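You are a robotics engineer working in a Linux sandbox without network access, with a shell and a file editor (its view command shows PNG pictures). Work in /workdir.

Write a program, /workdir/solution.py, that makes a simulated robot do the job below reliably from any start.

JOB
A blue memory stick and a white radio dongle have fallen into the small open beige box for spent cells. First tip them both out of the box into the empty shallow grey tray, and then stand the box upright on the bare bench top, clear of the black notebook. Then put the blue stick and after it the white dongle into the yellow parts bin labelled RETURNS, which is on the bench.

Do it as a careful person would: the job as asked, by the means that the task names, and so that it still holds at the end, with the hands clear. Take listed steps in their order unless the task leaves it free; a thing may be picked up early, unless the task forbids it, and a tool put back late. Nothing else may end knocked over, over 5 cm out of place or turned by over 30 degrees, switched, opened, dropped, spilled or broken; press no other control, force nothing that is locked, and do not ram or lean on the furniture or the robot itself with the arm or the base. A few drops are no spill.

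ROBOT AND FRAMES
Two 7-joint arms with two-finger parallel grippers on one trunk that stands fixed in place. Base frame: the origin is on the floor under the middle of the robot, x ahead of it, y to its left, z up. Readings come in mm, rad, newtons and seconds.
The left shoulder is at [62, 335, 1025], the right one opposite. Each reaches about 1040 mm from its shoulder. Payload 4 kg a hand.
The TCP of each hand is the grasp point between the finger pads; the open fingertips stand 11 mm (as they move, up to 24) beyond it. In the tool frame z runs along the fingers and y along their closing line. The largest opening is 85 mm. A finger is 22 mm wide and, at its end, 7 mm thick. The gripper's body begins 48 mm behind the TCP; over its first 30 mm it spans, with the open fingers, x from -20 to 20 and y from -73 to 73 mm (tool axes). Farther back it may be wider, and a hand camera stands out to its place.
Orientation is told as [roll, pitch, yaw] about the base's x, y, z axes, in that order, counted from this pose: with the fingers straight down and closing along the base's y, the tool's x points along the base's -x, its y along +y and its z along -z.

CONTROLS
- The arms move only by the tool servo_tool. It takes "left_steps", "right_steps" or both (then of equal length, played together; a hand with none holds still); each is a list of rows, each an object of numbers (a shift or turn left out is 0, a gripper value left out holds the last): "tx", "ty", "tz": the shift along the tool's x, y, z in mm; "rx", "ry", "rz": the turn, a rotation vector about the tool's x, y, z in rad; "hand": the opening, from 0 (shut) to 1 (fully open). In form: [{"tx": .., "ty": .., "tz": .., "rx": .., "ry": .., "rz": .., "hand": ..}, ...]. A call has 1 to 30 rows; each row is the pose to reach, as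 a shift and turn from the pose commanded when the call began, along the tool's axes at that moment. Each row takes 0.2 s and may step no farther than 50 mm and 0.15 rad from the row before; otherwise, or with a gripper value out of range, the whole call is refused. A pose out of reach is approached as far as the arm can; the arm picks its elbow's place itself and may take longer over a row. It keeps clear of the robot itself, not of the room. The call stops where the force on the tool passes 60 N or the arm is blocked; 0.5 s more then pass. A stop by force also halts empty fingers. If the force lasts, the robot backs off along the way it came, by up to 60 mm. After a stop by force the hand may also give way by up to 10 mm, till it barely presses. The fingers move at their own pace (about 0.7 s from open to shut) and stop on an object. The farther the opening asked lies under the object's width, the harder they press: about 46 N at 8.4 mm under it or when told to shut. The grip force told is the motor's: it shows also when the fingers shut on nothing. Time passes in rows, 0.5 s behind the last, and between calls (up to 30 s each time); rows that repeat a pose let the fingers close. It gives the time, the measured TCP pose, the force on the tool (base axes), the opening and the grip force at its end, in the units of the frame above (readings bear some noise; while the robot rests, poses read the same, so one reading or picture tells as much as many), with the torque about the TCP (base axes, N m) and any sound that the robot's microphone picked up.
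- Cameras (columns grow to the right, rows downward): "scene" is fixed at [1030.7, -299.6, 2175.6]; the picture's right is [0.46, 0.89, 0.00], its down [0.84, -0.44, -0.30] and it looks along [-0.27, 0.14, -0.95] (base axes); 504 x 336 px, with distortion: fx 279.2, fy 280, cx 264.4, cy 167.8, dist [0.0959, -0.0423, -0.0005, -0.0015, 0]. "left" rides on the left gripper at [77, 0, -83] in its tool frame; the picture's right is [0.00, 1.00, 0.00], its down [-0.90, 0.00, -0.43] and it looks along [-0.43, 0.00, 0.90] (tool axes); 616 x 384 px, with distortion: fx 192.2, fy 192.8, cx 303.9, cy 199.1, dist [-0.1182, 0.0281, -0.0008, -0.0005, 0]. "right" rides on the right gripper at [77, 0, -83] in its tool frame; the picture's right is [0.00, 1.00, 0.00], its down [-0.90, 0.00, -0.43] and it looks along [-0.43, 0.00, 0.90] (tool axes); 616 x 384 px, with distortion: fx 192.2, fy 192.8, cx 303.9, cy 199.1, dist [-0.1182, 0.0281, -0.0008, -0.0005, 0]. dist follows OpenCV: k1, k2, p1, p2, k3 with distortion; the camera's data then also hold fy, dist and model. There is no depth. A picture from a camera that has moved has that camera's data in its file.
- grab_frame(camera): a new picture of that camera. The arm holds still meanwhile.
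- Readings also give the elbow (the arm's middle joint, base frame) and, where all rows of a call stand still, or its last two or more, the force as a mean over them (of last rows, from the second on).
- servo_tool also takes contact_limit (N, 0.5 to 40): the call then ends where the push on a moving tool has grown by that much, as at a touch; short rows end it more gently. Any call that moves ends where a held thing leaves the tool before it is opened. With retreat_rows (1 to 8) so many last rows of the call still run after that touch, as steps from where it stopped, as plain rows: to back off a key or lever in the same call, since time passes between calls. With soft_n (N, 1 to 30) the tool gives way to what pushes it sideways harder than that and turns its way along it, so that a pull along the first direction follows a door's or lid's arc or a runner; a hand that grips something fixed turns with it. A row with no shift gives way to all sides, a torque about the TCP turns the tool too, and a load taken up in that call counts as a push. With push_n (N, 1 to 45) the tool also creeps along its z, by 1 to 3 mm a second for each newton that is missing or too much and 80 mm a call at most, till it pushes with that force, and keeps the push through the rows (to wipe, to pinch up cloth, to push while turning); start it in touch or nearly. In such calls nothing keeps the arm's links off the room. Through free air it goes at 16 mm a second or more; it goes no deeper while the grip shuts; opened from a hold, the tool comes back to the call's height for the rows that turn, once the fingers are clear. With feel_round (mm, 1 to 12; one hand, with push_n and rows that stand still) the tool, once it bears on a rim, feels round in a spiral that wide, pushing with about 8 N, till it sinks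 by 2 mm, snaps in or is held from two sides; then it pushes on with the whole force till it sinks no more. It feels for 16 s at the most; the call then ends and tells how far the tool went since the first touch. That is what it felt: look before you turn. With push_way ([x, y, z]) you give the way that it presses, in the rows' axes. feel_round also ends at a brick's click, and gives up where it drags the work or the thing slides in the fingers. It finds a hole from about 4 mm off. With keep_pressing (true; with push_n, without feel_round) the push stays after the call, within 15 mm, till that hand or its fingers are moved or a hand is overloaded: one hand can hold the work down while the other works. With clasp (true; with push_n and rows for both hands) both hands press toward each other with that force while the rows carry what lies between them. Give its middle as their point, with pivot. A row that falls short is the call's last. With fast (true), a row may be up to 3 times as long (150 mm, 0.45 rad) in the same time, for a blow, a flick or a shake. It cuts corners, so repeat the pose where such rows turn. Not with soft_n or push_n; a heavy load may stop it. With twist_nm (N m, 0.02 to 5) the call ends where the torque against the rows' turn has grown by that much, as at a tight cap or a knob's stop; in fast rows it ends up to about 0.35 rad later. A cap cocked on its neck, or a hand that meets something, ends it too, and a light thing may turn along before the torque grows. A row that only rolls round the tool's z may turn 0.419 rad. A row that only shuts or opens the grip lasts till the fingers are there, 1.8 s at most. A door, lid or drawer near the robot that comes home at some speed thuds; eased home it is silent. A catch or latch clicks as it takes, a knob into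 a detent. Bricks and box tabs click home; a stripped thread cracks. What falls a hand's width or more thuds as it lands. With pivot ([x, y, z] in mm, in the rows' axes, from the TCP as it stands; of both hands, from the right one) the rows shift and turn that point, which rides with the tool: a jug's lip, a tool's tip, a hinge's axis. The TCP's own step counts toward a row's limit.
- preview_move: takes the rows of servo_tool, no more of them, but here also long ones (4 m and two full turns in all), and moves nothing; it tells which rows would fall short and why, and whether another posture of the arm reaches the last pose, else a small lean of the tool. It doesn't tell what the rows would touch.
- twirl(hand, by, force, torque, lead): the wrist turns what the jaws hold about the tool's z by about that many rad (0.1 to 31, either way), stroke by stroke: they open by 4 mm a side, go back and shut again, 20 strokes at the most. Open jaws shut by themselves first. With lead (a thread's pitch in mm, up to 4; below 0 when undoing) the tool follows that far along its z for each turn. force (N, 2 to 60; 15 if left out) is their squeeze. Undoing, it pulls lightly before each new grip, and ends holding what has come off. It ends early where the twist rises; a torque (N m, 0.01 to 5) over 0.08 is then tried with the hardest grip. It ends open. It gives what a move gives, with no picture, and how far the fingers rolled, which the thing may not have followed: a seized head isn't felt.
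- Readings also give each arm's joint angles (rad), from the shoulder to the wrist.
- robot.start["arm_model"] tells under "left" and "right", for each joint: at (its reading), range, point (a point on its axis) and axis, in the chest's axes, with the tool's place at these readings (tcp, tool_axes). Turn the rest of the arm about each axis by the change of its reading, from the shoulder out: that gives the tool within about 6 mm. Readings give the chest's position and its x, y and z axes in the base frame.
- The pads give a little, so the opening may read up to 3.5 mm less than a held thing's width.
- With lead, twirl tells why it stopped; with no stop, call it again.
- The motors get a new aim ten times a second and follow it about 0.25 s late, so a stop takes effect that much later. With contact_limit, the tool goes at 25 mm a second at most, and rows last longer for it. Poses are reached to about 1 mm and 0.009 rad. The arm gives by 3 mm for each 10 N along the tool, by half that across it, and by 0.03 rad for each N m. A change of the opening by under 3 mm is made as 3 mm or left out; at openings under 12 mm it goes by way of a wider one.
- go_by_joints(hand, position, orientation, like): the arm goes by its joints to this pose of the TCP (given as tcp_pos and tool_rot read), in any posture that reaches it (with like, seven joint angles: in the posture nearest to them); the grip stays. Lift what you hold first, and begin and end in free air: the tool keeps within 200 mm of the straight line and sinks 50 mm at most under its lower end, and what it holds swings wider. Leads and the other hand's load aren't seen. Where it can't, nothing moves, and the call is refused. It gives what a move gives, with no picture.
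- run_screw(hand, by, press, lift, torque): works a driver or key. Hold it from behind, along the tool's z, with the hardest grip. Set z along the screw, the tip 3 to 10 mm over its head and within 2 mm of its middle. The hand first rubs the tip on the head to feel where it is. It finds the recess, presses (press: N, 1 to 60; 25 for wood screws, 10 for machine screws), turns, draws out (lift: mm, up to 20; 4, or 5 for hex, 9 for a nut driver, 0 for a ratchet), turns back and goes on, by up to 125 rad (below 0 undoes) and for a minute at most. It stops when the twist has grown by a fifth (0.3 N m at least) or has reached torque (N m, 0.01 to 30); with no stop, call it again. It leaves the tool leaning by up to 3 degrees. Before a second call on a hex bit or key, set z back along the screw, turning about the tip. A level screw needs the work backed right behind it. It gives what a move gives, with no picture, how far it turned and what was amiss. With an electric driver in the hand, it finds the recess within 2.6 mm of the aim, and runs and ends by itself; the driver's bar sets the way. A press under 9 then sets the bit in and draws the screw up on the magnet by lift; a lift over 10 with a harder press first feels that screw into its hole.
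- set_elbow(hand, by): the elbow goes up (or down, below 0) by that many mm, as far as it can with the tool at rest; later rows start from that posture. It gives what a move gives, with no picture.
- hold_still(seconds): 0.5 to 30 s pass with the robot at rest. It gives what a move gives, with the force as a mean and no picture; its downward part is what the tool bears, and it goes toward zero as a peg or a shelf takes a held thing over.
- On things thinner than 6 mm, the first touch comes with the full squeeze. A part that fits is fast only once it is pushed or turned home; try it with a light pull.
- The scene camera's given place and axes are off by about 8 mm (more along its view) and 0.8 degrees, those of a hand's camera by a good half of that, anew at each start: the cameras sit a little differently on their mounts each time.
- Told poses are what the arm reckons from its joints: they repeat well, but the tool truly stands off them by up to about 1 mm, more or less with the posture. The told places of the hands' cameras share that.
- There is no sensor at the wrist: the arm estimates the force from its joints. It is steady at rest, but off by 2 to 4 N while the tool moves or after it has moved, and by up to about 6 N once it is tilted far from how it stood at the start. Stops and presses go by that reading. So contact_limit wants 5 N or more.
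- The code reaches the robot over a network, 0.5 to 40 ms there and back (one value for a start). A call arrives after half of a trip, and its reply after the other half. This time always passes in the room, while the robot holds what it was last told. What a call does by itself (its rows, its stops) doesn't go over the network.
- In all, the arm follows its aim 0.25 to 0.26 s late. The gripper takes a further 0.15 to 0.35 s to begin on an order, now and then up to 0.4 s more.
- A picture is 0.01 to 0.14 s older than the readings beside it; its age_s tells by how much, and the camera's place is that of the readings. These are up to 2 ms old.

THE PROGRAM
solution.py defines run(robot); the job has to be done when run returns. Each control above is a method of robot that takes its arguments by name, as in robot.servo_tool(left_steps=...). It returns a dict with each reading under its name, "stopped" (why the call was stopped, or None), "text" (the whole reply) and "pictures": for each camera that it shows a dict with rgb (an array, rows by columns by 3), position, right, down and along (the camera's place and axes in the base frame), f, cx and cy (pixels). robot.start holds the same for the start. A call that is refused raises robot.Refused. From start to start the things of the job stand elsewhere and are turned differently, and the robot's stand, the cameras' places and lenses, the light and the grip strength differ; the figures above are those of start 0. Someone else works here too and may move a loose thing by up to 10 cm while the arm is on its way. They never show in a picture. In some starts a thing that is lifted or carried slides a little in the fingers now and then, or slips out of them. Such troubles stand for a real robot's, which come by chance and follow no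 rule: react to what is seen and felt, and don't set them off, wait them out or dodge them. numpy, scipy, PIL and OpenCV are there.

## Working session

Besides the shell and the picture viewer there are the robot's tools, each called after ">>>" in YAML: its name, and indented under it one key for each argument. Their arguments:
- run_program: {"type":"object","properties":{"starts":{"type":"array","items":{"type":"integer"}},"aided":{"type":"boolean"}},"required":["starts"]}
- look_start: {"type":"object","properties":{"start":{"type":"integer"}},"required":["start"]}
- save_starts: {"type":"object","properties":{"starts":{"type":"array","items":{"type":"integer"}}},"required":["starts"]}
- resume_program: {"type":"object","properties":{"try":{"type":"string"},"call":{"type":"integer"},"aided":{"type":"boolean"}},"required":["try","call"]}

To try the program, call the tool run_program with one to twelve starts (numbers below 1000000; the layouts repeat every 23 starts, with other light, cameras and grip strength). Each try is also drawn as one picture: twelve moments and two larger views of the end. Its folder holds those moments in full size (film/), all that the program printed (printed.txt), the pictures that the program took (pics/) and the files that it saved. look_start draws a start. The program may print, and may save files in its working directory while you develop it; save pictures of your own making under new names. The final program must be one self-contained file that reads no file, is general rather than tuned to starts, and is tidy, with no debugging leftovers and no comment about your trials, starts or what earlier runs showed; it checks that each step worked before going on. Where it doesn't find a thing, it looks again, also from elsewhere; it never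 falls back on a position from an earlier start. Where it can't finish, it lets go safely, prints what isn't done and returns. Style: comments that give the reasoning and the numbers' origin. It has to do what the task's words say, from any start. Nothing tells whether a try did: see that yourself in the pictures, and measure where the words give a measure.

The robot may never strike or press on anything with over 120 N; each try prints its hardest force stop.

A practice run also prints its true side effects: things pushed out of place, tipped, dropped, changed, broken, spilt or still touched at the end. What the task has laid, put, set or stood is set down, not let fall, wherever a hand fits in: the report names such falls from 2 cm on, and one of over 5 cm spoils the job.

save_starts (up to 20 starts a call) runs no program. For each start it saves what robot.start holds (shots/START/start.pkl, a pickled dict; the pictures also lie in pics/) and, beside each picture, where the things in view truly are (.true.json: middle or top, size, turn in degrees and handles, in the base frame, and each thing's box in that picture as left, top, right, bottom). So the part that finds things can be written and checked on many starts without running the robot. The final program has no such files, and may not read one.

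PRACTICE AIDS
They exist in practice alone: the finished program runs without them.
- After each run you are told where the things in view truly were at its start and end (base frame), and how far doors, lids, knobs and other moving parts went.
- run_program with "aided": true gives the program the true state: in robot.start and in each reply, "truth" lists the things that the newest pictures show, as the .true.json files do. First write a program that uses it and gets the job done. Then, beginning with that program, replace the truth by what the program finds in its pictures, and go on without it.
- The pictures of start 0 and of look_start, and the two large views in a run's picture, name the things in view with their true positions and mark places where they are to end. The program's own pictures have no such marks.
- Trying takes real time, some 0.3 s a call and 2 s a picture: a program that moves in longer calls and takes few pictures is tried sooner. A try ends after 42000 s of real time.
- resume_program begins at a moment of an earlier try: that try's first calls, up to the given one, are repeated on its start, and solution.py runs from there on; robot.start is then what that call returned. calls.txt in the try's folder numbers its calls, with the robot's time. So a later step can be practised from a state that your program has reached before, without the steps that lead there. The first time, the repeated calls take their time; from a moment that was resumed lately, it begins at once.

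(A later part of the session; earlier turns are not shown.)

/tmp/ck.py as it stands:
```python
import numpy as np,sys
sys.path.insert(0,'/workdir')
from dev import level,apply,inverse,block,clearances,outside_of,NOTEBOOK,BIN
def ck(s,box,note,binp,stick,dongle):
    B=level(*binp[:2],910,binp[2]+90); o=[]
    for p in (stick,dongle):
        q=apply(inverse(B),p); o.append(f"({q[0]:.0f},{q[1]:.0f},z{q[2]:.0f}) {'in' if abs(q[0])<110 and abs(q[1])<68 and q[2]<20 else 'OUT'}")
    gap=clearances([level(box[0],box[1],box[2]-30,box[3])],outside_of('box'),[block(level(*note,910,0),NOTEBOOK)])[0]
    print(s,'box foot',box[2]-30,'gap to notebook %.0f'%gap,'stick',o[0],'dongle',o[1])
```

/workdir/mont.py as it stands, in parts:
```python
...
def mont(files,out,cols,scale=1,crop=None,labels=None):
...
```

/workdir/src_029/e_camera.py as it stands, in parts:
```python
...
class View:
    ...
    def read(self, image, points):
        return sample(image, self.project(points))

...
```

>>> run_program:
  starts: [133,134,135,136,137,138,139,140,141,142,143,144]

```text
start 133: the program ran to its end; ended at 323 s after 188 calls; force stops 0; side effects: none; picture: runs/036_start133/film.png
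truly, at the start (base frame, mm): spent cell box middle [480.0, 250.0, 953.0], turned 0.0 degrees; flashed board tray middle [505.0, -68.0, 917.0], turned -46.0 degrees; bench top top [630.0, -40.0, 910.0], turned -90.0 degrees; parts bin middle [422.0, -313.0, 972.0], turned -98.0 degrees; radio dongle middle [476.0, 250.0, 939.0], turned -90.0 degrees; notebook middle [490.0, 260.0, 916.0], turned -90.0 degrees; case lid middle [645.0, -100.0, 945.0], turned -90.0 degrees; field case middle [645.0, -100.0, 927.0], turned -90.0 degrees; pen middle [630.0, 80.0, 915.0], turned -78.0 degrees
truly, at the end (base frame, mm): spent cell box middle [482.0, 444.0, 940.0], turned -76.0 degrees; flashed board tray middle [505.0, -68.0, 917.0], turned -46.0 degrees; bench top top [630.0, -40.0, 910.0], turned -90.0 degrees; memory stick middle [427.0, -282.0, 918.0], turned 57.0 degrees; parts bin middle [422.0, -313.0, 972.0], turned -98.0 degrees; radio dongle middle [357.0, -323.0, 918.0], turned 133.0 degrees; microfibre cloth middle [563.0, 708.0, 921.0], its own corners [[453.0, 801.0, 922.0], [468.0, 604.0, 921.0], [666.0, 618.0, 921.0], [651.0, 815.0, 921.0]], 100% lying open; soldering iron middle [670.0, -521.0, 949.0], turned -90.0 degrees; iron rest middle [670.0, -538.0, 937.0], turned -90.0 degrees; radio board middle [682.0, 492.0, 918.0], turned -88.0 degrees; mug middle [750.0, 640.0, 967.0], turned 110.0 degrees; radio board middle [682.0, 418.0, 918.0], turned -93.0 degrees; blank board tray middle [710.0, 455.0, 917.0], turned -90.0 degrees; radio board middle [739.0, 492.0, 918.0], turned -89.0 degrees; iron cord middle [732.0, -456.0, 917.0]; notebook middle [490.0, 260.0, 916.0], turned -90.0 degrees
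truly, parts that move: flash button slides from 0 (shut) to 2 (open) mm: -0 at the start, -0 to -0 on the way, -0 at the end; start button slides from 0 (shut) to 2 (open) mm: -0 at the start, -0 to -0 on the way, -0 at the end; sweep button slides from 0 (shut) to 2 (open) mm: -0 at the start, -0 to -0 on the way, -0 at the end; analyser switch turns from -12 (shut) to 12 (open) degrees: -12 at the start, -12 to -12 on the way, -12 at the end
The job is done.

start 134: the program ran to its end; ended at 319 s after 187 calls; force stops 0; side effects: none; picture: runs/036_start134/film.png
truly, at the start (base frame, mm): spent cell box middle [530.0, 150.0, 953.0], turned 0.0 degrees; flashed board tray middle [491.0, -142.0, 917.0], turned -76.0 degrees; bench top top [680.0, -140.0, 910.0], turned -90.0 degrees; parts bin middle [474.0, -437.0, 972.0], turned 180.0 degrees; radio dongle middle [526.0, 150.0, 939.0], turned -90.0 degrees; notebook middle [540.0, 160.0, 916.0], turned -90.0 degrees
truly, at the end (base frame, mm): spent cell box middle [521.0, 339.0, 940.0], turned -90.0 degrees; flashed board tray middle [491.0, -142.0, 917.0], turned -76.0 degrees; bench top top [680.0, -140.0, 910.0], turned -90.0 degrees; memory stick middle [456.0, -398.0, 918.0], turned 65.0 degrees; parts bin middle [474.0, -437.0, 972.0], turned 180.0 degrees; radio dongle middle [506.0, -458.0, 918.0], turned 155.0 degrees; microfibre cloth middle [613.0, 608.0, 921.0], its own corners [[503.0, 701.0, 922.0], [518.0, 504.0, 921.0], [716.0, 518.0, 921.0], [701.0, 715.0, 921.0]], 100% lying open; soldering iron middle [720.0, -621.0, 949.0], turned -90.0 degrees; iron rest middle [720.0, -638.0, 937.0], turned -90.0 degrees; iron cord middle [782.0, -556.0, 917.0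]; mug middle [800.0, 540.0, 967.0], turned 110.0 degrees
truly, parts that move: laptop enter key slides from 0 (shut) to 2 (open) mm: -0 at the start, -0 to -0 on the way, -0 at the end; laptop backspace key slides from 0 (shut) to 2 (open) mm: -0 at the start, -0 to -0 on the way, -0 at the end; laptop delete key slides from 0 (shut) to 2 (open) mm: -0 at the start, -0 to -0 on the way, -0 at the end; flash button slides from 0 (shut) to 2 (open) mm: -0 at the start, -0 to -0 on the way, -0 at the end; start button slides from 0 (shut) to 2 (open) mm: -0 at the start, -0 to -0 on the way, -0 at the end; sweep button slides from 0 (shut) to 2 (open) mm: -0 at the start, -0 to -0 on the way, -0 at the end
The job is done.

start 135: the program ran to its end; ended at 318 s after 183 calls; force stops 0; side effects: none; picture: runs/036_start135/film.png
truly, at the start (base frame, mm): spent cell box middle [530.0, 150.0, 953.0], turned 0.0 degrees; flashed board tray middle [411.0, -16.0, 917.0], turned -92.0 degrees; bench top top [680.0, -140.0, 910.0], turned -90.0 degrees; parts bin middle [477.0, -352.0, 972.0], turned -104.0 degrees; radio dongle middle [526.0, 150.0, 939.0], turned -90.0 degrees; notebook middle [540.0, 160.0, 916.0], turned -90.0 degrees
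truly, at the end (base frame, mm): spent cell box middle [498.0, 349.0, 940.0], turned -90.0 degrees; flashed board tray middle [411.0, -16.0, 917.0], turned -92.0 degrees; bench top top [680.0, -140.0, 910.0], turned -90.0 degrees; memory stick middle [490.0, -380.0, 918.0], turned -169.0 degrees; parts bin middle [477.0, -352.0, 972.0], turned -104.0 degrees; radio dongle middle [432.0, -365.0, 918.0], turned 11.0 degrees; microfibre cloth middle [613.0, 608.0, 921.0], its own corners [[503.0, 701.0, 922.0], [518.0, 504.0, 921.0], [716.0, 518.0, 921.0], [701.0, 715.0, 921.0]], 100% lying open; soldering iron middle [720.0, -621.0, 949.0], turned -90.0 degrees; iron rest middle [720.0, -638.0, 937.0], turned -90.0 degrees; iron cord middle [782.0, -556.0, 917.0]; mug middle [800.0, 540.0, 967.0], turned 110.0 degrees
truly, parts that move: laptop enter key slides from 0 (shut) to 2 (open) mm: -0 at the start, -0 to -0 on the way, -0 at the end; laptop backspace key slides from 0 (shut) to 2 (open) mm: -0 at the start, -0 to -0 on the way, -0 at the end; laptop delete key slides from 0 (shut) to 2 (open) mm: -0 at the start, -0 to -0 on the way, -0 at the end; flash button slides from 0 (shut) to 2 (open) mm: -0 at the start, -0 to -0 on the way, -0 at the end
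The job is done.

start 136: the program ran to its end; ended at 312 s after 186 calls; force stops 0; side effects: none; picture: runs/036_start136/film.png
truly, at the start (base frame, mm): spent cell box middle [530.0, 250.0, 953.0], turned 0.0 degrees; flashed board tray middle [554.0, 29.0, 917.0], turned -75.0 degrees; bench top top [680.0, -40.0, 910.0], turned -90.0 degrees; parts bin middle [447.0, -179.0, 972.0], turned 174.0 degrees; radio dongle middle [526.0, 250.0, 939.0], turned -90.0 degrees; notebook middle [540.0, 260.0, 916.0], turned -90.0 degrees; case lid middle [695.0, -100.0, 945.0], turned -90.0 degrees; field case middle [695.0, -100.0, 927.0], turned -90.0 degrees
truly, at the end (base frame, mm): spent cell box middle [499.0, 446.0, 940.0], turned -75.0 degrees; flashed board tray middle [554.0, 29.0, 917.0], turned -75.0 degrees; bench top top [680.0, -40.0, 910.0], turned -90.0 degrees; memory stick middle [479.0, -183.0, 918.0], turned -31.0 degrees; parts bin middle [447.0, -179.0, 972.0], turned 174.0 degrees; radio dongle middle [423.0, -137.0, 918.0], turned 150.0 degrees; microfibre cloth middle [613.0, 708.0, 921.0], its own corners [[503.0, 801.0, 922.0], [518.0, 604.0, 921.0], [716.0, 618.0, 921.0], [701.0, 815.0, 921.0]], 100% lying open; soldering iron middle [720.0, -521.0, 949.0], turned -90.0 degrees; iron rest middle [720.0, -538.0, 937.0], turned -90.0 degrees; radio board middle [732.0, 492.0, 918.0], turned -88.0 degrees; mug middle [800.0, 640.0, 967.0], turned 110.0 degrees; radio board middle [732.0, 418.0, 918.0], turned -93.0 degrees
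truly, parts that move: flash button slides from 0 (shut) to 2 (open) mm: -0 at the start, -0 to -0 on the way, -0 at the end; start button slides from 0 (shut) to 2 (open) mm: -0 at the start, -0 to -0 on the way, -0 at the end; sweep button slides from 0 (shut) to 2 (open) mm: -0 at the start, -0 to -0 on the way, -0 at the end; analyser switch turns from -12 (shut) to 12 (open) degrees: -12 at the start, -12 to -12 on the way, -12 at the end
The job is done.

start 137: the program ran to its end; ended at 329 s after 185 calls; force stops 0; side effects: none; picture: runs/036_start137/film.png
truly, at the start (base frame, mm): spent cell box middle [530.0, 200.0, 953.0], turned 0.0 degrees; flashed board tray middle [489.0, -35.0, 917.0], turned -153.0 degrees; bench top top [680.0, -90.0, 910.0], turned -90.0 degrees; parts bin middle [470.0, -283.0, 972.0], turned -15.0 degrees; radio dongle middle [526.0, 200.0, 939.0], turned -90.0 degrees; notebook middle [540.0, 210.0, 916.0], turned -90.0 degrees; case lid middle [695.0, -150.0, 945.0], turned -90.0 degrees
truly, at the end (base frame, mm): spent cell box middle [489.0, 396.0, 940.0], turned -89.0 degrees; flashed board tray middle [488.0, -36.0, 917.0], turned -153.0 degrees; bench top top [680.0, -90.0, 910.0], turned -90.0 degrees; memory stick middle [504.0, -289.0, 918.0], turned -170.0 degrees; parts bin middle [470.0, -283.0, 972.0], turned -15.0 degrees; radio dongle middle [440.0, -321.0, 918.0], turned -65.0 degrees; microfibre cloth middle [613.0, 658.0, 921.0], its own corners [[503.0, 751.0, 922.0], [518.0, 554.0, 921.0], [716.0, 568.0, 921.0], [701.0, 765.0, 921.0]], 100% lying open; soldering iron middle [720.0, -571.0, 949.0], turned -90.0 degrees; iron rest middle [720.0, -588.0, 937.0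], turned -90.0 degrees; mug middle [800.0, 590.0, 967.0], turned 110.0 degrees; radio board middle [732.0, 442.0, 918.0], turned -88.0 degrees
truly, parts that move: flash button slides from 0 (shut) to 2 (open) mm: -0 at the start, -0 to -0 on the way, -0 at the end; start button slides from 0 (shut) to 2 (open) mm: -0 at the start, -0 to -0 on the way, -0 at the end; sweep button slides from 0 (shut) to 2 (open) mm: -0 at the start, -0 to -0 on the way, -0 at the end; top bench drawer slides from 0 (shut) to 380 (open) mm: 0 at the start, 0 to 0 on the way, 0 at the end; analyser switch turns from -12 (shut) to 12 (open) degrees: -12 at the start, -12 to -12 on the way, -12 at the end
The job is done.

start 138: the program ran to its end; ended at 322 s after 191 calls; force stops 0; side effects: none; picture: runs/036_start138/film.png
truly, at the start (base frame, mm): spent cell box middle [580.0, 200.0, 953.0], turned 0.0 degrees; flashed board tray middle [615.0, 14.0, 917.0], turned -58.0 degrees; bench top top [730.0, -90.0, 910.0], turned -90.0 degrees; parts bin middle [545.0, -317.0, 972.0], turned -179.0 degrees; radio dongle middle [576.0, 200.0, 939.0], turned -90.0 degrees; notebook middle [590.0, 210.0, 916.0], turned -90.0 degrees
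truly, at the end (base frame, mm): spent cell box middle [603.0, 408.0, 940.0], turned 30.0 degrees; flashed board tray middle [615.0, 14.0, 917.0], turned -58.0 degrees; bench top top [730.0, -90.0, 910.0], turned -90.0 degrees; memory stick middle [515.0, -340.0, 918.0], turned 116.0 degrees; parts bin middle [545.0, -317.0, 972.0], turned -179.0 degrees; radio dongle middle [561.0, -254.0, 918.0], turned -49.0 degrees; microfibre cloth middle [663.0, 658.0, 921.0], its own corners [[553.0, 751.0, 922.0], [568.0, 554.0, 921.0], [766.0, 568.0, 921.0], [751.0, 765.0, 921.0]], 100% lying open; soldering iron middle [770.0, -571.0, 949.0], turned -90.0 degrees; iron rest middle [770.0, -588.0, 937.0], turned -90.0 degrees
truly, parts that move: flash button slides from 0 (shut) to 2 (open) mm: -0 at the start, -0 to -0 on the way, -0 at the end; start button slides from 0 (shut) to 2 (open) mm: -0 at the start, -0 to -0 on the way, -0 at the end; analyser switch turns from -12 (shut) to 12 (open) degrees: -12 at the start, -12 to -12 on the way, -12 at the end; sweep button slides from 0 (shut) to 2 (open) mm: -0 at the start, -0 to -0 on the way, -0 at the end
The job is done.

start 139: the program ran to its end; ended at 334 s after 191 calls; force stops 0; side effects: none; picture: runs/036_start139/film.png
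truly, at the start (base frame, mm): spent cell box middle [580.0, 250.0, 953.0], turned 0.0 degrees; flashed board tray middle [519.0, 90.0, 917.0], turned -13.0 degrees; bench top top [730.0, -40.0, 910.0], turned -90.0 degrees; parts bin middle [493.0, -298.0, 972.0], turned -170.0 degrees; radio dongle middle [576.0, 250.0, 939.0], turned -90.0 degrees; notebook middle [590.0, 260.0, 916.0], turned -90.0 degrees
truly, at the end (base frame, mm): spent cell box middle [547.0, 464.0, 940.0], turned -76.0 degrees; flashed board tray middle [519.0, 90.0, 917.0], turned -13.0 degrees; bench top top [730.0, -40.0, 910.0], turned -90.0 degrees; memory stick middle [478.0, -303.0, 918.0], turned 140.0 degrees; parts bin middle [493.0, -298.0, 972.0], turned -170.0 degrees; radio dongle middle [464.0, -239.0, 918.0], turned 60.0 degrees; microfibre cloth middle [663.0, 708.0, 921.0], its own corners [[553.0, 801.0, 922.0], [568.0, 604.0, 921.0], [766.0, 618.0, 921.0], [751.0, 815.0, 921.0]], 100% lying open; soldering iron middle [770.0, -521.0, 949.0], turned -90.0 degrees; iron rest middle [770.0, -538.0, 937.0], turned -90.0 degrees
truly, parts that move: flash button slides from 0 (shut) to 2 (open) mm: -0 at the start, -0 to -0 on the way, -0 at the end; start button slides from 0 (shut) to 2 (open) mm: -0 at the start, -0 to -0 on the way, -0 at the end; mode dial turns from -55 (shut) to 55 (open) degrees: -55 at the start, -55 to -55 on the way, -55 at the end; sweep button slides from 0 (shut) to 2 (open) mm: -0 at the start, -0 to -0 on the way, -0 at the end; analyser switch turns from -12 (shut) to 12 (open) degrees: -12 at the start, -12 to -12 on the way, -12 at the end
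The job is done.

start 140: the program ran to its end; ended at 325 s after 188 calls; force stops 0; side effects: none; picture: runs/036_start140/film.png
truly, at the start (base frame, mm): spent cell box middle [530.0, 150.0, 953.0], turned 0.0 degrees; flashed board tray middle [560.0, -24.0, 917.0], turned 140.0 degrees; bench top top [680.0, -140.0, 910.0], turned -90.0 degrees; parts bin middle [553.0, -261.0, 972.0], turned 3.0 degrees; radio dongle middle [526.0, 150.0, 939.0], turned -90.0 degrees; notebook middle [540.0, 160.0, 916.0], turned -90.0 degrees
truly, at the end (base frame, mm): spent cell box middle [506.0, 346.0, 940.0], turned -89.0 degrees; flashed board tray middle [560.0, -24.0, 917.0], turned 140.0 degrees; bench top top [680.0, -140.0, 910.0], turned -90.0 degrees; memory stick middle [589.0, -242.0, 918.0], turned 158.0 degrees; parts bin middle [553.0, -261.0, 972.0], turned 3.0 degrees; radio dongle middle [519.0, -261.0, 918.0], turned -22.0 degrees; microfibre cloth middle [613.0, 608.0, 921.0], its own corners [[503.0, 701.0, 922.0], [518.0, 504.0, 921.0], [716.0, 518.0, 921.0], [701.0, 715.0, 921.0]], 100% lying open; soldering iron middle [720.0, -621.0, 949.0], turned -90.0 degrees; iron rest middle [720.0, -638.0, 937.0], turned -90.0 degrees; iron cord middle [782.0, -556.0, 917.0]; mug middle [800.0, 540.0, 967.0], turned 110.0 degrees
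truly, parts that move: laptop enter key slides from 0 (shut) to 2 (open) mm: -0 at the start, -0 to -0 on the way, -0 at the end; laptop backspace key slides from 0 (shut) to 2 (open) mm: -0 at the start, -0 to -0 on the way, -0 at the end; laptop delete key slides from 0 (shut) to 2 (open) mm: -0 at the start, -0 to -0 on the way, -0 at the end; flash button slides from 0 (shut) to 2 (open) mm: -0 at the start, -0 to -0 on the way, -0 at the end; start button slides from 0 (shut) to 2 (open) mm: -0 at the start, -0 to -0 on the way, -0 at the end; analyser switch turns from -12 (shut) to 12 (open) degrees: -12 at the start, -12 to -12 on the way, -12 at the end; sweep button slides from 0 (shut) to 2 (open) mm: -0 at the start, -0 to -0 on the way, -0 at the end; top bench drawer slides from 0 (shut) to 380 (open) mm: 0 at the start, 0 to 0 on the way, 0 at the end
The job is done.

start 141: the program ran to its end; ended at 309 s after 175 calls; force stops 0; side effects: none; picture: runs/036_start141/film.png
truly, at the start (base frame, mm): spent cell box middle [480.0, 200.0, 953.0], turned 0.0 degrees; flashed board tray middle [398.0, 31.0, 917.0], turned 20.0 degrees; bench top top [630.0, -90.0, 910.0], turned -90.0 degrees; parts bin middle [428.0, -172.0, 972.0], turned 60.0 degrees; radio dongle middle [476.0, 200.0, 939.0], turned -90.0 degrees; notebook middle [490.0, 210.0, 916.0], turned -90.0 degrees; case lid middle [645.0, -150.0, 945.0], turned -90.0 degrees; field case middle [645.0, -150.0, 927.0], turned -90.0 degrees; pen middle [630.0, 30.0, 915.0], turned -78.0 degrees; battery lead middle [685.0, 6.0, 934.0]; antenna middle [769.0, -73.0, 1042.0], turned -84.0 degrees
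truly, at the end (base frame, mm): spent cell box middle [521.0, 394.0, 940.0], turned 90.0 degrees; flashed board tray middle [396.0, 31.0, 917.0], turned 20.0 degrees; bench top top [630.0, -90.0, 910.0], turned -90.0 degrees; memory stick middle [474.0, -221.0, 918.0], turned 10.0 degrees; parts bin middle [428.0, -172.0, 972.0], turned 60.0 degrees; radio dongle middle [424.0, -138.0, 918.0], turned 176.0 degrees; microfibre cloth middle [563.0, 658.0, 921.0], its own corners [[453.0, 751.0, 922.0], [468.0, 554.0, 921.0], [666.0, 568.0, 921.0], [651.0, 765.0, 921.0]], 100% lying open; soldering iron middle [670.0, -571.0, 949.0], turned -90.0 degrees; iron rest middle [670.0, -588.0, 937.0], turned -90.0 degrees; mug middle [750.0, 590.0, 967.0], turned 110.0 degrees; radio board middle [682.0, 442.0, 918.0], turned -88.0 degrees; iron cord middle [732.0, -506.0, 917.0]; blank board tray middle [710.0, 405.0, 917.0], turned -90.0 degrees; radio board middle [682.0, 368.0, 918.0], turned -93.0 degrees; radio board middle [739.0, 442.0, 918.0], turned -89.0 degrees
truly, parts that move: flash button slides from 0 (shut) to 2 (open) mm: -0 at the start, -0 to -0 on the way, -0 at the end
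The job is done.

start 142: the program ran to its end; ended at 323 s after 186 calls; force stops 0; side effects: none; picture: runs/036_start142/film.png
truly, at the start (base frame, mm): spent cell box middle [530.0, 250.0, 953.0], turned 0.0 degrees; flashed board tray middle [530.0, 83.0, 917.0], turned -98.0 degrees; bench top top [680.0, -40.0, 910.0], turned -90.0 degrees; parts bin middle [489.0, -125.0, 972.0], turned -113.0 degrees; radio dongle middle [526.0, 250.0, 939.0], turned -90.0 degrees; notebook middle [540.0, 260.0, 916.0], turned -90.0 degrees; case lid middle [695.0, -100.0, 945.0], turned -90.0 degrees; field case middle [695.0, -100.0, 927.0], turned -90.0 degrees
truly, at the end (base frame, mm): spent cell box middle [516.0, 445.0, 940.0], turned -76.0 degrees; flashed board tray middle [530.0, 83.0, 917.0], turned -98.0 degrees; bench top top [680.0, -40.0, 910.0], turned -90.0 degrees; memory stick middle [437.0, -83.0, 918.0], turned 17.0 degrees; parts bin middle [489.0, -125.0, 972.0], turned -113.0 degrees; radio dongle middle [502.0, -150.0, 918.0], turned -163.0 degrees; microfibre cloth middle [613.0, 708.0, 921.0], its own corners [[503.0, 801.0, 922.0], [518.0, 604.0, 921.0], [716.0, 618.0, 921.0], [701.0, 815.0, 921.0]], 100% lying open; soldering iron middle [720.0, -521.0, 949.0], turned -90.0 degrees; iron rest middle [720.0, -538.0, 937.0], turned -90.0 degrees; radio board middle [732.0, 492.0, 918.0], turned -88.0 degrees; mug middle [800.0, 640.0, 967.0], turned 110.0 degrees; radio board middle [732.0, 418.0, 918.0], turned -93.0 degrees
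truly, parts that move: flash button slides from 0 (shut) to 2 (open) mm: -0 at the start, -0 to -0 on the way, -0 at the end; start button slides from 0 (shut) to 2 (open) mm: -0 at the start, -0 to -0 on the way, -0 at the end; analyser switch turns from -12 (shut) to 12 (open) degrees: -12 at the start, -12 to -12 on the way, -12 at the end; sweep button slides from 0 (shut) to 2 (open) mm: -0 at the start, -0 to -0 on the way, -0 at the end; mode dial turns from -55 (shut) to 55 (open) degrees: -55 at the start, -55 to -55 on the way, -55 at the end
The job is done.

start 143: the program ran to its end; ended at 356 s after 214 calls; force stops 0; side effects: none; picture: runs/036_start143/film.png
truly, at the start (base frame, mm): spent cell box middle [530.0, 200.0, 953.0], turned 0.0 degrees; flashed board tray middle [578.0, -31.0, 917.0], turned -14.0 degrees; bench top top [680.0, -90.0, 910.0], turned -90.0 degrees; parts bin middle [460.0, -375.0, 972.0], turned 26.0 degrees; radio dongle middle [526.0, 200.0, 939.0], turned -90.0 degrees; notebook middle [540.0, 210.0, 916.0], turned -90.0 degrees; case lid middle [695.0, -150.0, 945.0], turned -90.0 degrees
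truly, at the end (base frame, mm): spent cell box middle [537.0, 394.0, 940.0], turned -76.0 degrees; flashed board tray middle [579.0, -32.0, 917.0], turned -14.0 degrees; bench top top [680.0, -90.0, 910.0], turned -90.0 degrees; memory stick middle [453.0, -405.0, 918.0], turned 156.0 degrees; parts bin middle [460.0, -375.0, 972.0], turned 26.0 degrees; radio dongle middle [507.0, -426.0, 918.0], turned 76.0 degrees; microfibre cloth middle [613.0, 658.0, 921.0], its own corners [[503.0, 751.0, 922.0], [518.0, 554.0, 921.0], [716.0, 568.0, 921.0], [701.0, 765.0, 921.0]], 100% lying open; soldering iron middle [720.0, -571.0, 949.0], turned -90.0 degrees; iron rest middle [720.0, -588.0, 937.0], turned -90.0 degrees; mug middle [800.0, 590.0, 967.0], turned 110.0 degrees; radio board middle [732.0, 442.0, 918.0], turned -88.0 degrees
truly, parts that move: flash button slides from 0 (shut) to 2 (open) mm: -0 at the start, -0 to -0 on the way, -0 at the end; start button slides from 0 (shut) to 2 (open) mm: -0 at the start, -0 to -0 on the way, -0 at the end; sweep button slides from 0 (shut) to 2 (open) mm: -0 at the start, -0 to -0 on the way, -0 at the end; analyser switch turns from -12 (shut) to 12 (open) degrees: -12 at the start, -12 to -12 on the way, -12 at the end
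The job is done.

start 144: the program ran to its end; ended at 311 s after 188 calls; force stops 0; side effects: none; picture: runs/036_start144/film.png
truly, at the start (base frame, mm): spent cell box middle [480.0, 200.0, 953.0], turned 0.0 degrees; flashed board tray middle [530.0, -42.0, 917.0], turned 95.0 degrees; bench top top [630.0, -90.0, 910.0], turned -90.0 degrees; memory stick middle [478.0, 200.0, 931.0], turned -90.0 degrees; parts bin middle [441.0, -273.0, 972.0], turned 64.0 degrees; radio dongle middle [476.0, 200.0, 939.0], turned -90.0 degrees; notebook middle [490.0, 210.0, 916.0], turned -90.0 degrees; case lid middle [645.0, -150.0, 945.0], turned -90.0 degrees; field case middle [645.0, -150.0, 927.0], turned -90.0 degrees; pen middle [630.0, 30.0, 915.0], turned -78.0 degrees
truly, at the end (base frame, mm): spent cell box middle [520.0, 398.0, 940.0], turned -75.0 degrees; flashed board tray middle [530.0, -42.0, 917.0], turned 95.0 degrees; bench top top [630.0, -90.0, 910.0], turned -90.0 degrees; memory stick middle [490.0, -316.0, 918.0], turned -165.0 degrees; parts bin middle [441.0, -273.0, 972.0], turned 64.0 degrees; microfibre cloth middle [563.0, 658.0, 921.0], its own corners [[453.0, 751.0, 922.0], [468.0, 554.0, 921.0], [666.0, 568.0, 921.0], [651.0, 765.0, 921.0]], 100% lying open; soldering iron middle [670.0, -571.0, 949.0], turned -90.0 degrees; iron rest middle [670.0, -588.0, 937.0], turned -90.0 degrees; mug middle [750.0, 590.0, 967.0], turned 110.0 degrees; radio board middle [682.0, 442.0, 918.0], turned -88.0 degrees; iron cord middle [732.0, -506.0, 917.0]; blank board tray middle [710.0, 405.0, 917.0], turned -90.0 degrees; radio board middle [682.0, 368.0, 918.0], turned -93.0 degrees; radio board middle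 [739.0, 442.0, 918.0], turned -89.0 degrees
truly, parts that move: flash button slides from 0 (shut) to 2 (open) mm: -0 at the start, -0 to -0 on the way, -0 at the end; start button slides from 0 (shut) to 2 (open) mm: -0 at the start, -0 to -0 on the way, -0 at the end; sweep button slides from 0 (shut) to 2 (open) mm: -0 at the start, -0 to -0 on the way, -0 at the end; analyser switch turns from -12 (shut) to 12 (open) degrees: -12 at the start, -12 to -12 on the way, -12 at the end
The job is done.
```

```bash
cd /workdir && python3 - <<'EOF'
exec(open('/tmp/ck.py').read())
R=[(133,(482,444,940,-76),(490,260),(422,-313,-98),(427,-282,918),(357,-323,918)),
(134,(521,339,940,-90),(540,160),(474,-437,180),(456,-398,918),(506,-458,918)),
(135,(498,349,940,-90),(540,160),(477,-352,-104),(490,-380,918),(432,-365,918)),
(136,(499,446,940,-75),(540,260),(447,-179,174),(479,-183,918),(423,-137,918)),
(137,(489,396,940,-89),(540,210),(470,-283,-15),(504,-289,918),(440,-321,918)),
(138,(603,408,940,30),(590,210),(545,-317,-179),(515,-340,918),(561,-254,918)),
(139,(547,464,940,-76),(590,260),(493,-298,-170),(478,-303,918),(464,-239,918)),
(140,(506,346,940,-89),(540,160),(553,-261,3),(589,-242,918),(519,-261,918)),
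(141,(521,394,940,90),(490,210),(428,-172,60),(474,-221,918),(424,-138,918)),
(142,(516,445,940,-76),(540,260),(489,-125,-113),(437,-83,918),(502,-150,918)),
(143,(537,394,940,-76),(540,210),(460,-375,26),(453,-405,918),(507,-426,918)),
(144,(520,398,940,-75),(490,210),(441,-273,64),(490,-316,918),(490,-316,918))]
for r in R: ck(*r)
import glob,mont
F=[sorted(glob.glob(f'runs/036_start{s}/pics/*.png'))[-1] for s in (144,143,141,138)]
mont.mont(F,'m1.png',2,0.7)
EOF
```

```text
133 box foot 910 gap to notebook 54 stick (1,31,z8) in dongle (-63,-19,z8) in
134 box foot 910 gap to notebook 56 stick (-39,-18,z8) in dongle (21,32,z8) in
135 box foot 910 gap to notebook 66 stick (19,-24,z8) in dongle (-41,-24,z8) in
136 box foot 910 gap to notebook 56 stick (1,32,z8) in dongle (-39,-28,z8) in
137 box foot 910 gap to notebook 63 stick (3,-34,z8) in dongle (-44,19,z8) in
138 box foot 910 gap to notebook 68 stick (22,-30,z8) in dongle (-63,17,z8) in
139 box foot 910 gap to notebook 74 stick (2,-16,z8) in dongle (-63,-18,z8) in
140 box foot 910 gap to notebook 63 stick (17,-37,z8) in dongle (2,34,z8) in
141 box foot 910 gap to notebook 62 stick (-64,19,z8) in dongle (20,-27,z8) in
142 box foot 910 gap to notebook 55 stick (-64,18,z8) in dongle (22,-18,z8) in
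143 box foot 910 gap to notebook 54 stick (-24,19,z8) in dongle (-66,-20,z8) in
144 box foot 910 gap to notebook 58 stick (-63,17,z8) in dongle (-63,17,z8) in
```

View /workdir/m1.png

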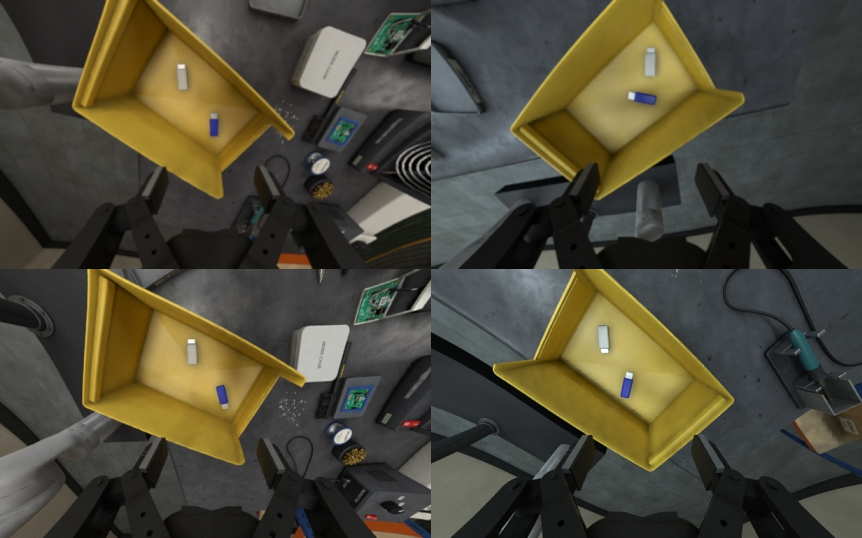

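```bash
cd /workdir && cmp solution.py final_036.py && echo same && wc -l solution.py && grep -n -i -E "truth|dbg|SPY|open\(|pickle|imwrite|trial|start [0-9]" solution.py | head; ls -d */ | tail -20; cat /tmp/ck.py
```

```text
same
1783 solution.py
__pycache__/
pics/
runs/
shots/
src/
src_029/
start0/
import numpy as np,sys
sys.path.insert(0,'/workdir')
from dev import level,apply,inverse,block,clearances,outside_of,NOTEBOOK,BIN
def ck(s,box,note,binp,stick,dongle):
    B=level(*binp[:2],910,binp[2]+90); o=[]
    for p in (stick,dongle):
        q=apply(inverse(B),p); o.append(f"({q[0]:.0f},{q[1]:.0f},z{q[2]:.0f}) {'in' if abs(q[0])<110 and abs(q[1])<68 and q[2]<20 else 'OUT'}")
    gap=clearances([level(box[0],box[1],box[2]-30,box[3])],outside_of('box'),[block(level(*note,910,0),NOTEBOOK)])[0]
    print(s,'box foot',box[2]-30,'gap to notebook %.0f'%gap,'stick',o[0],'dongle',o[1])
```

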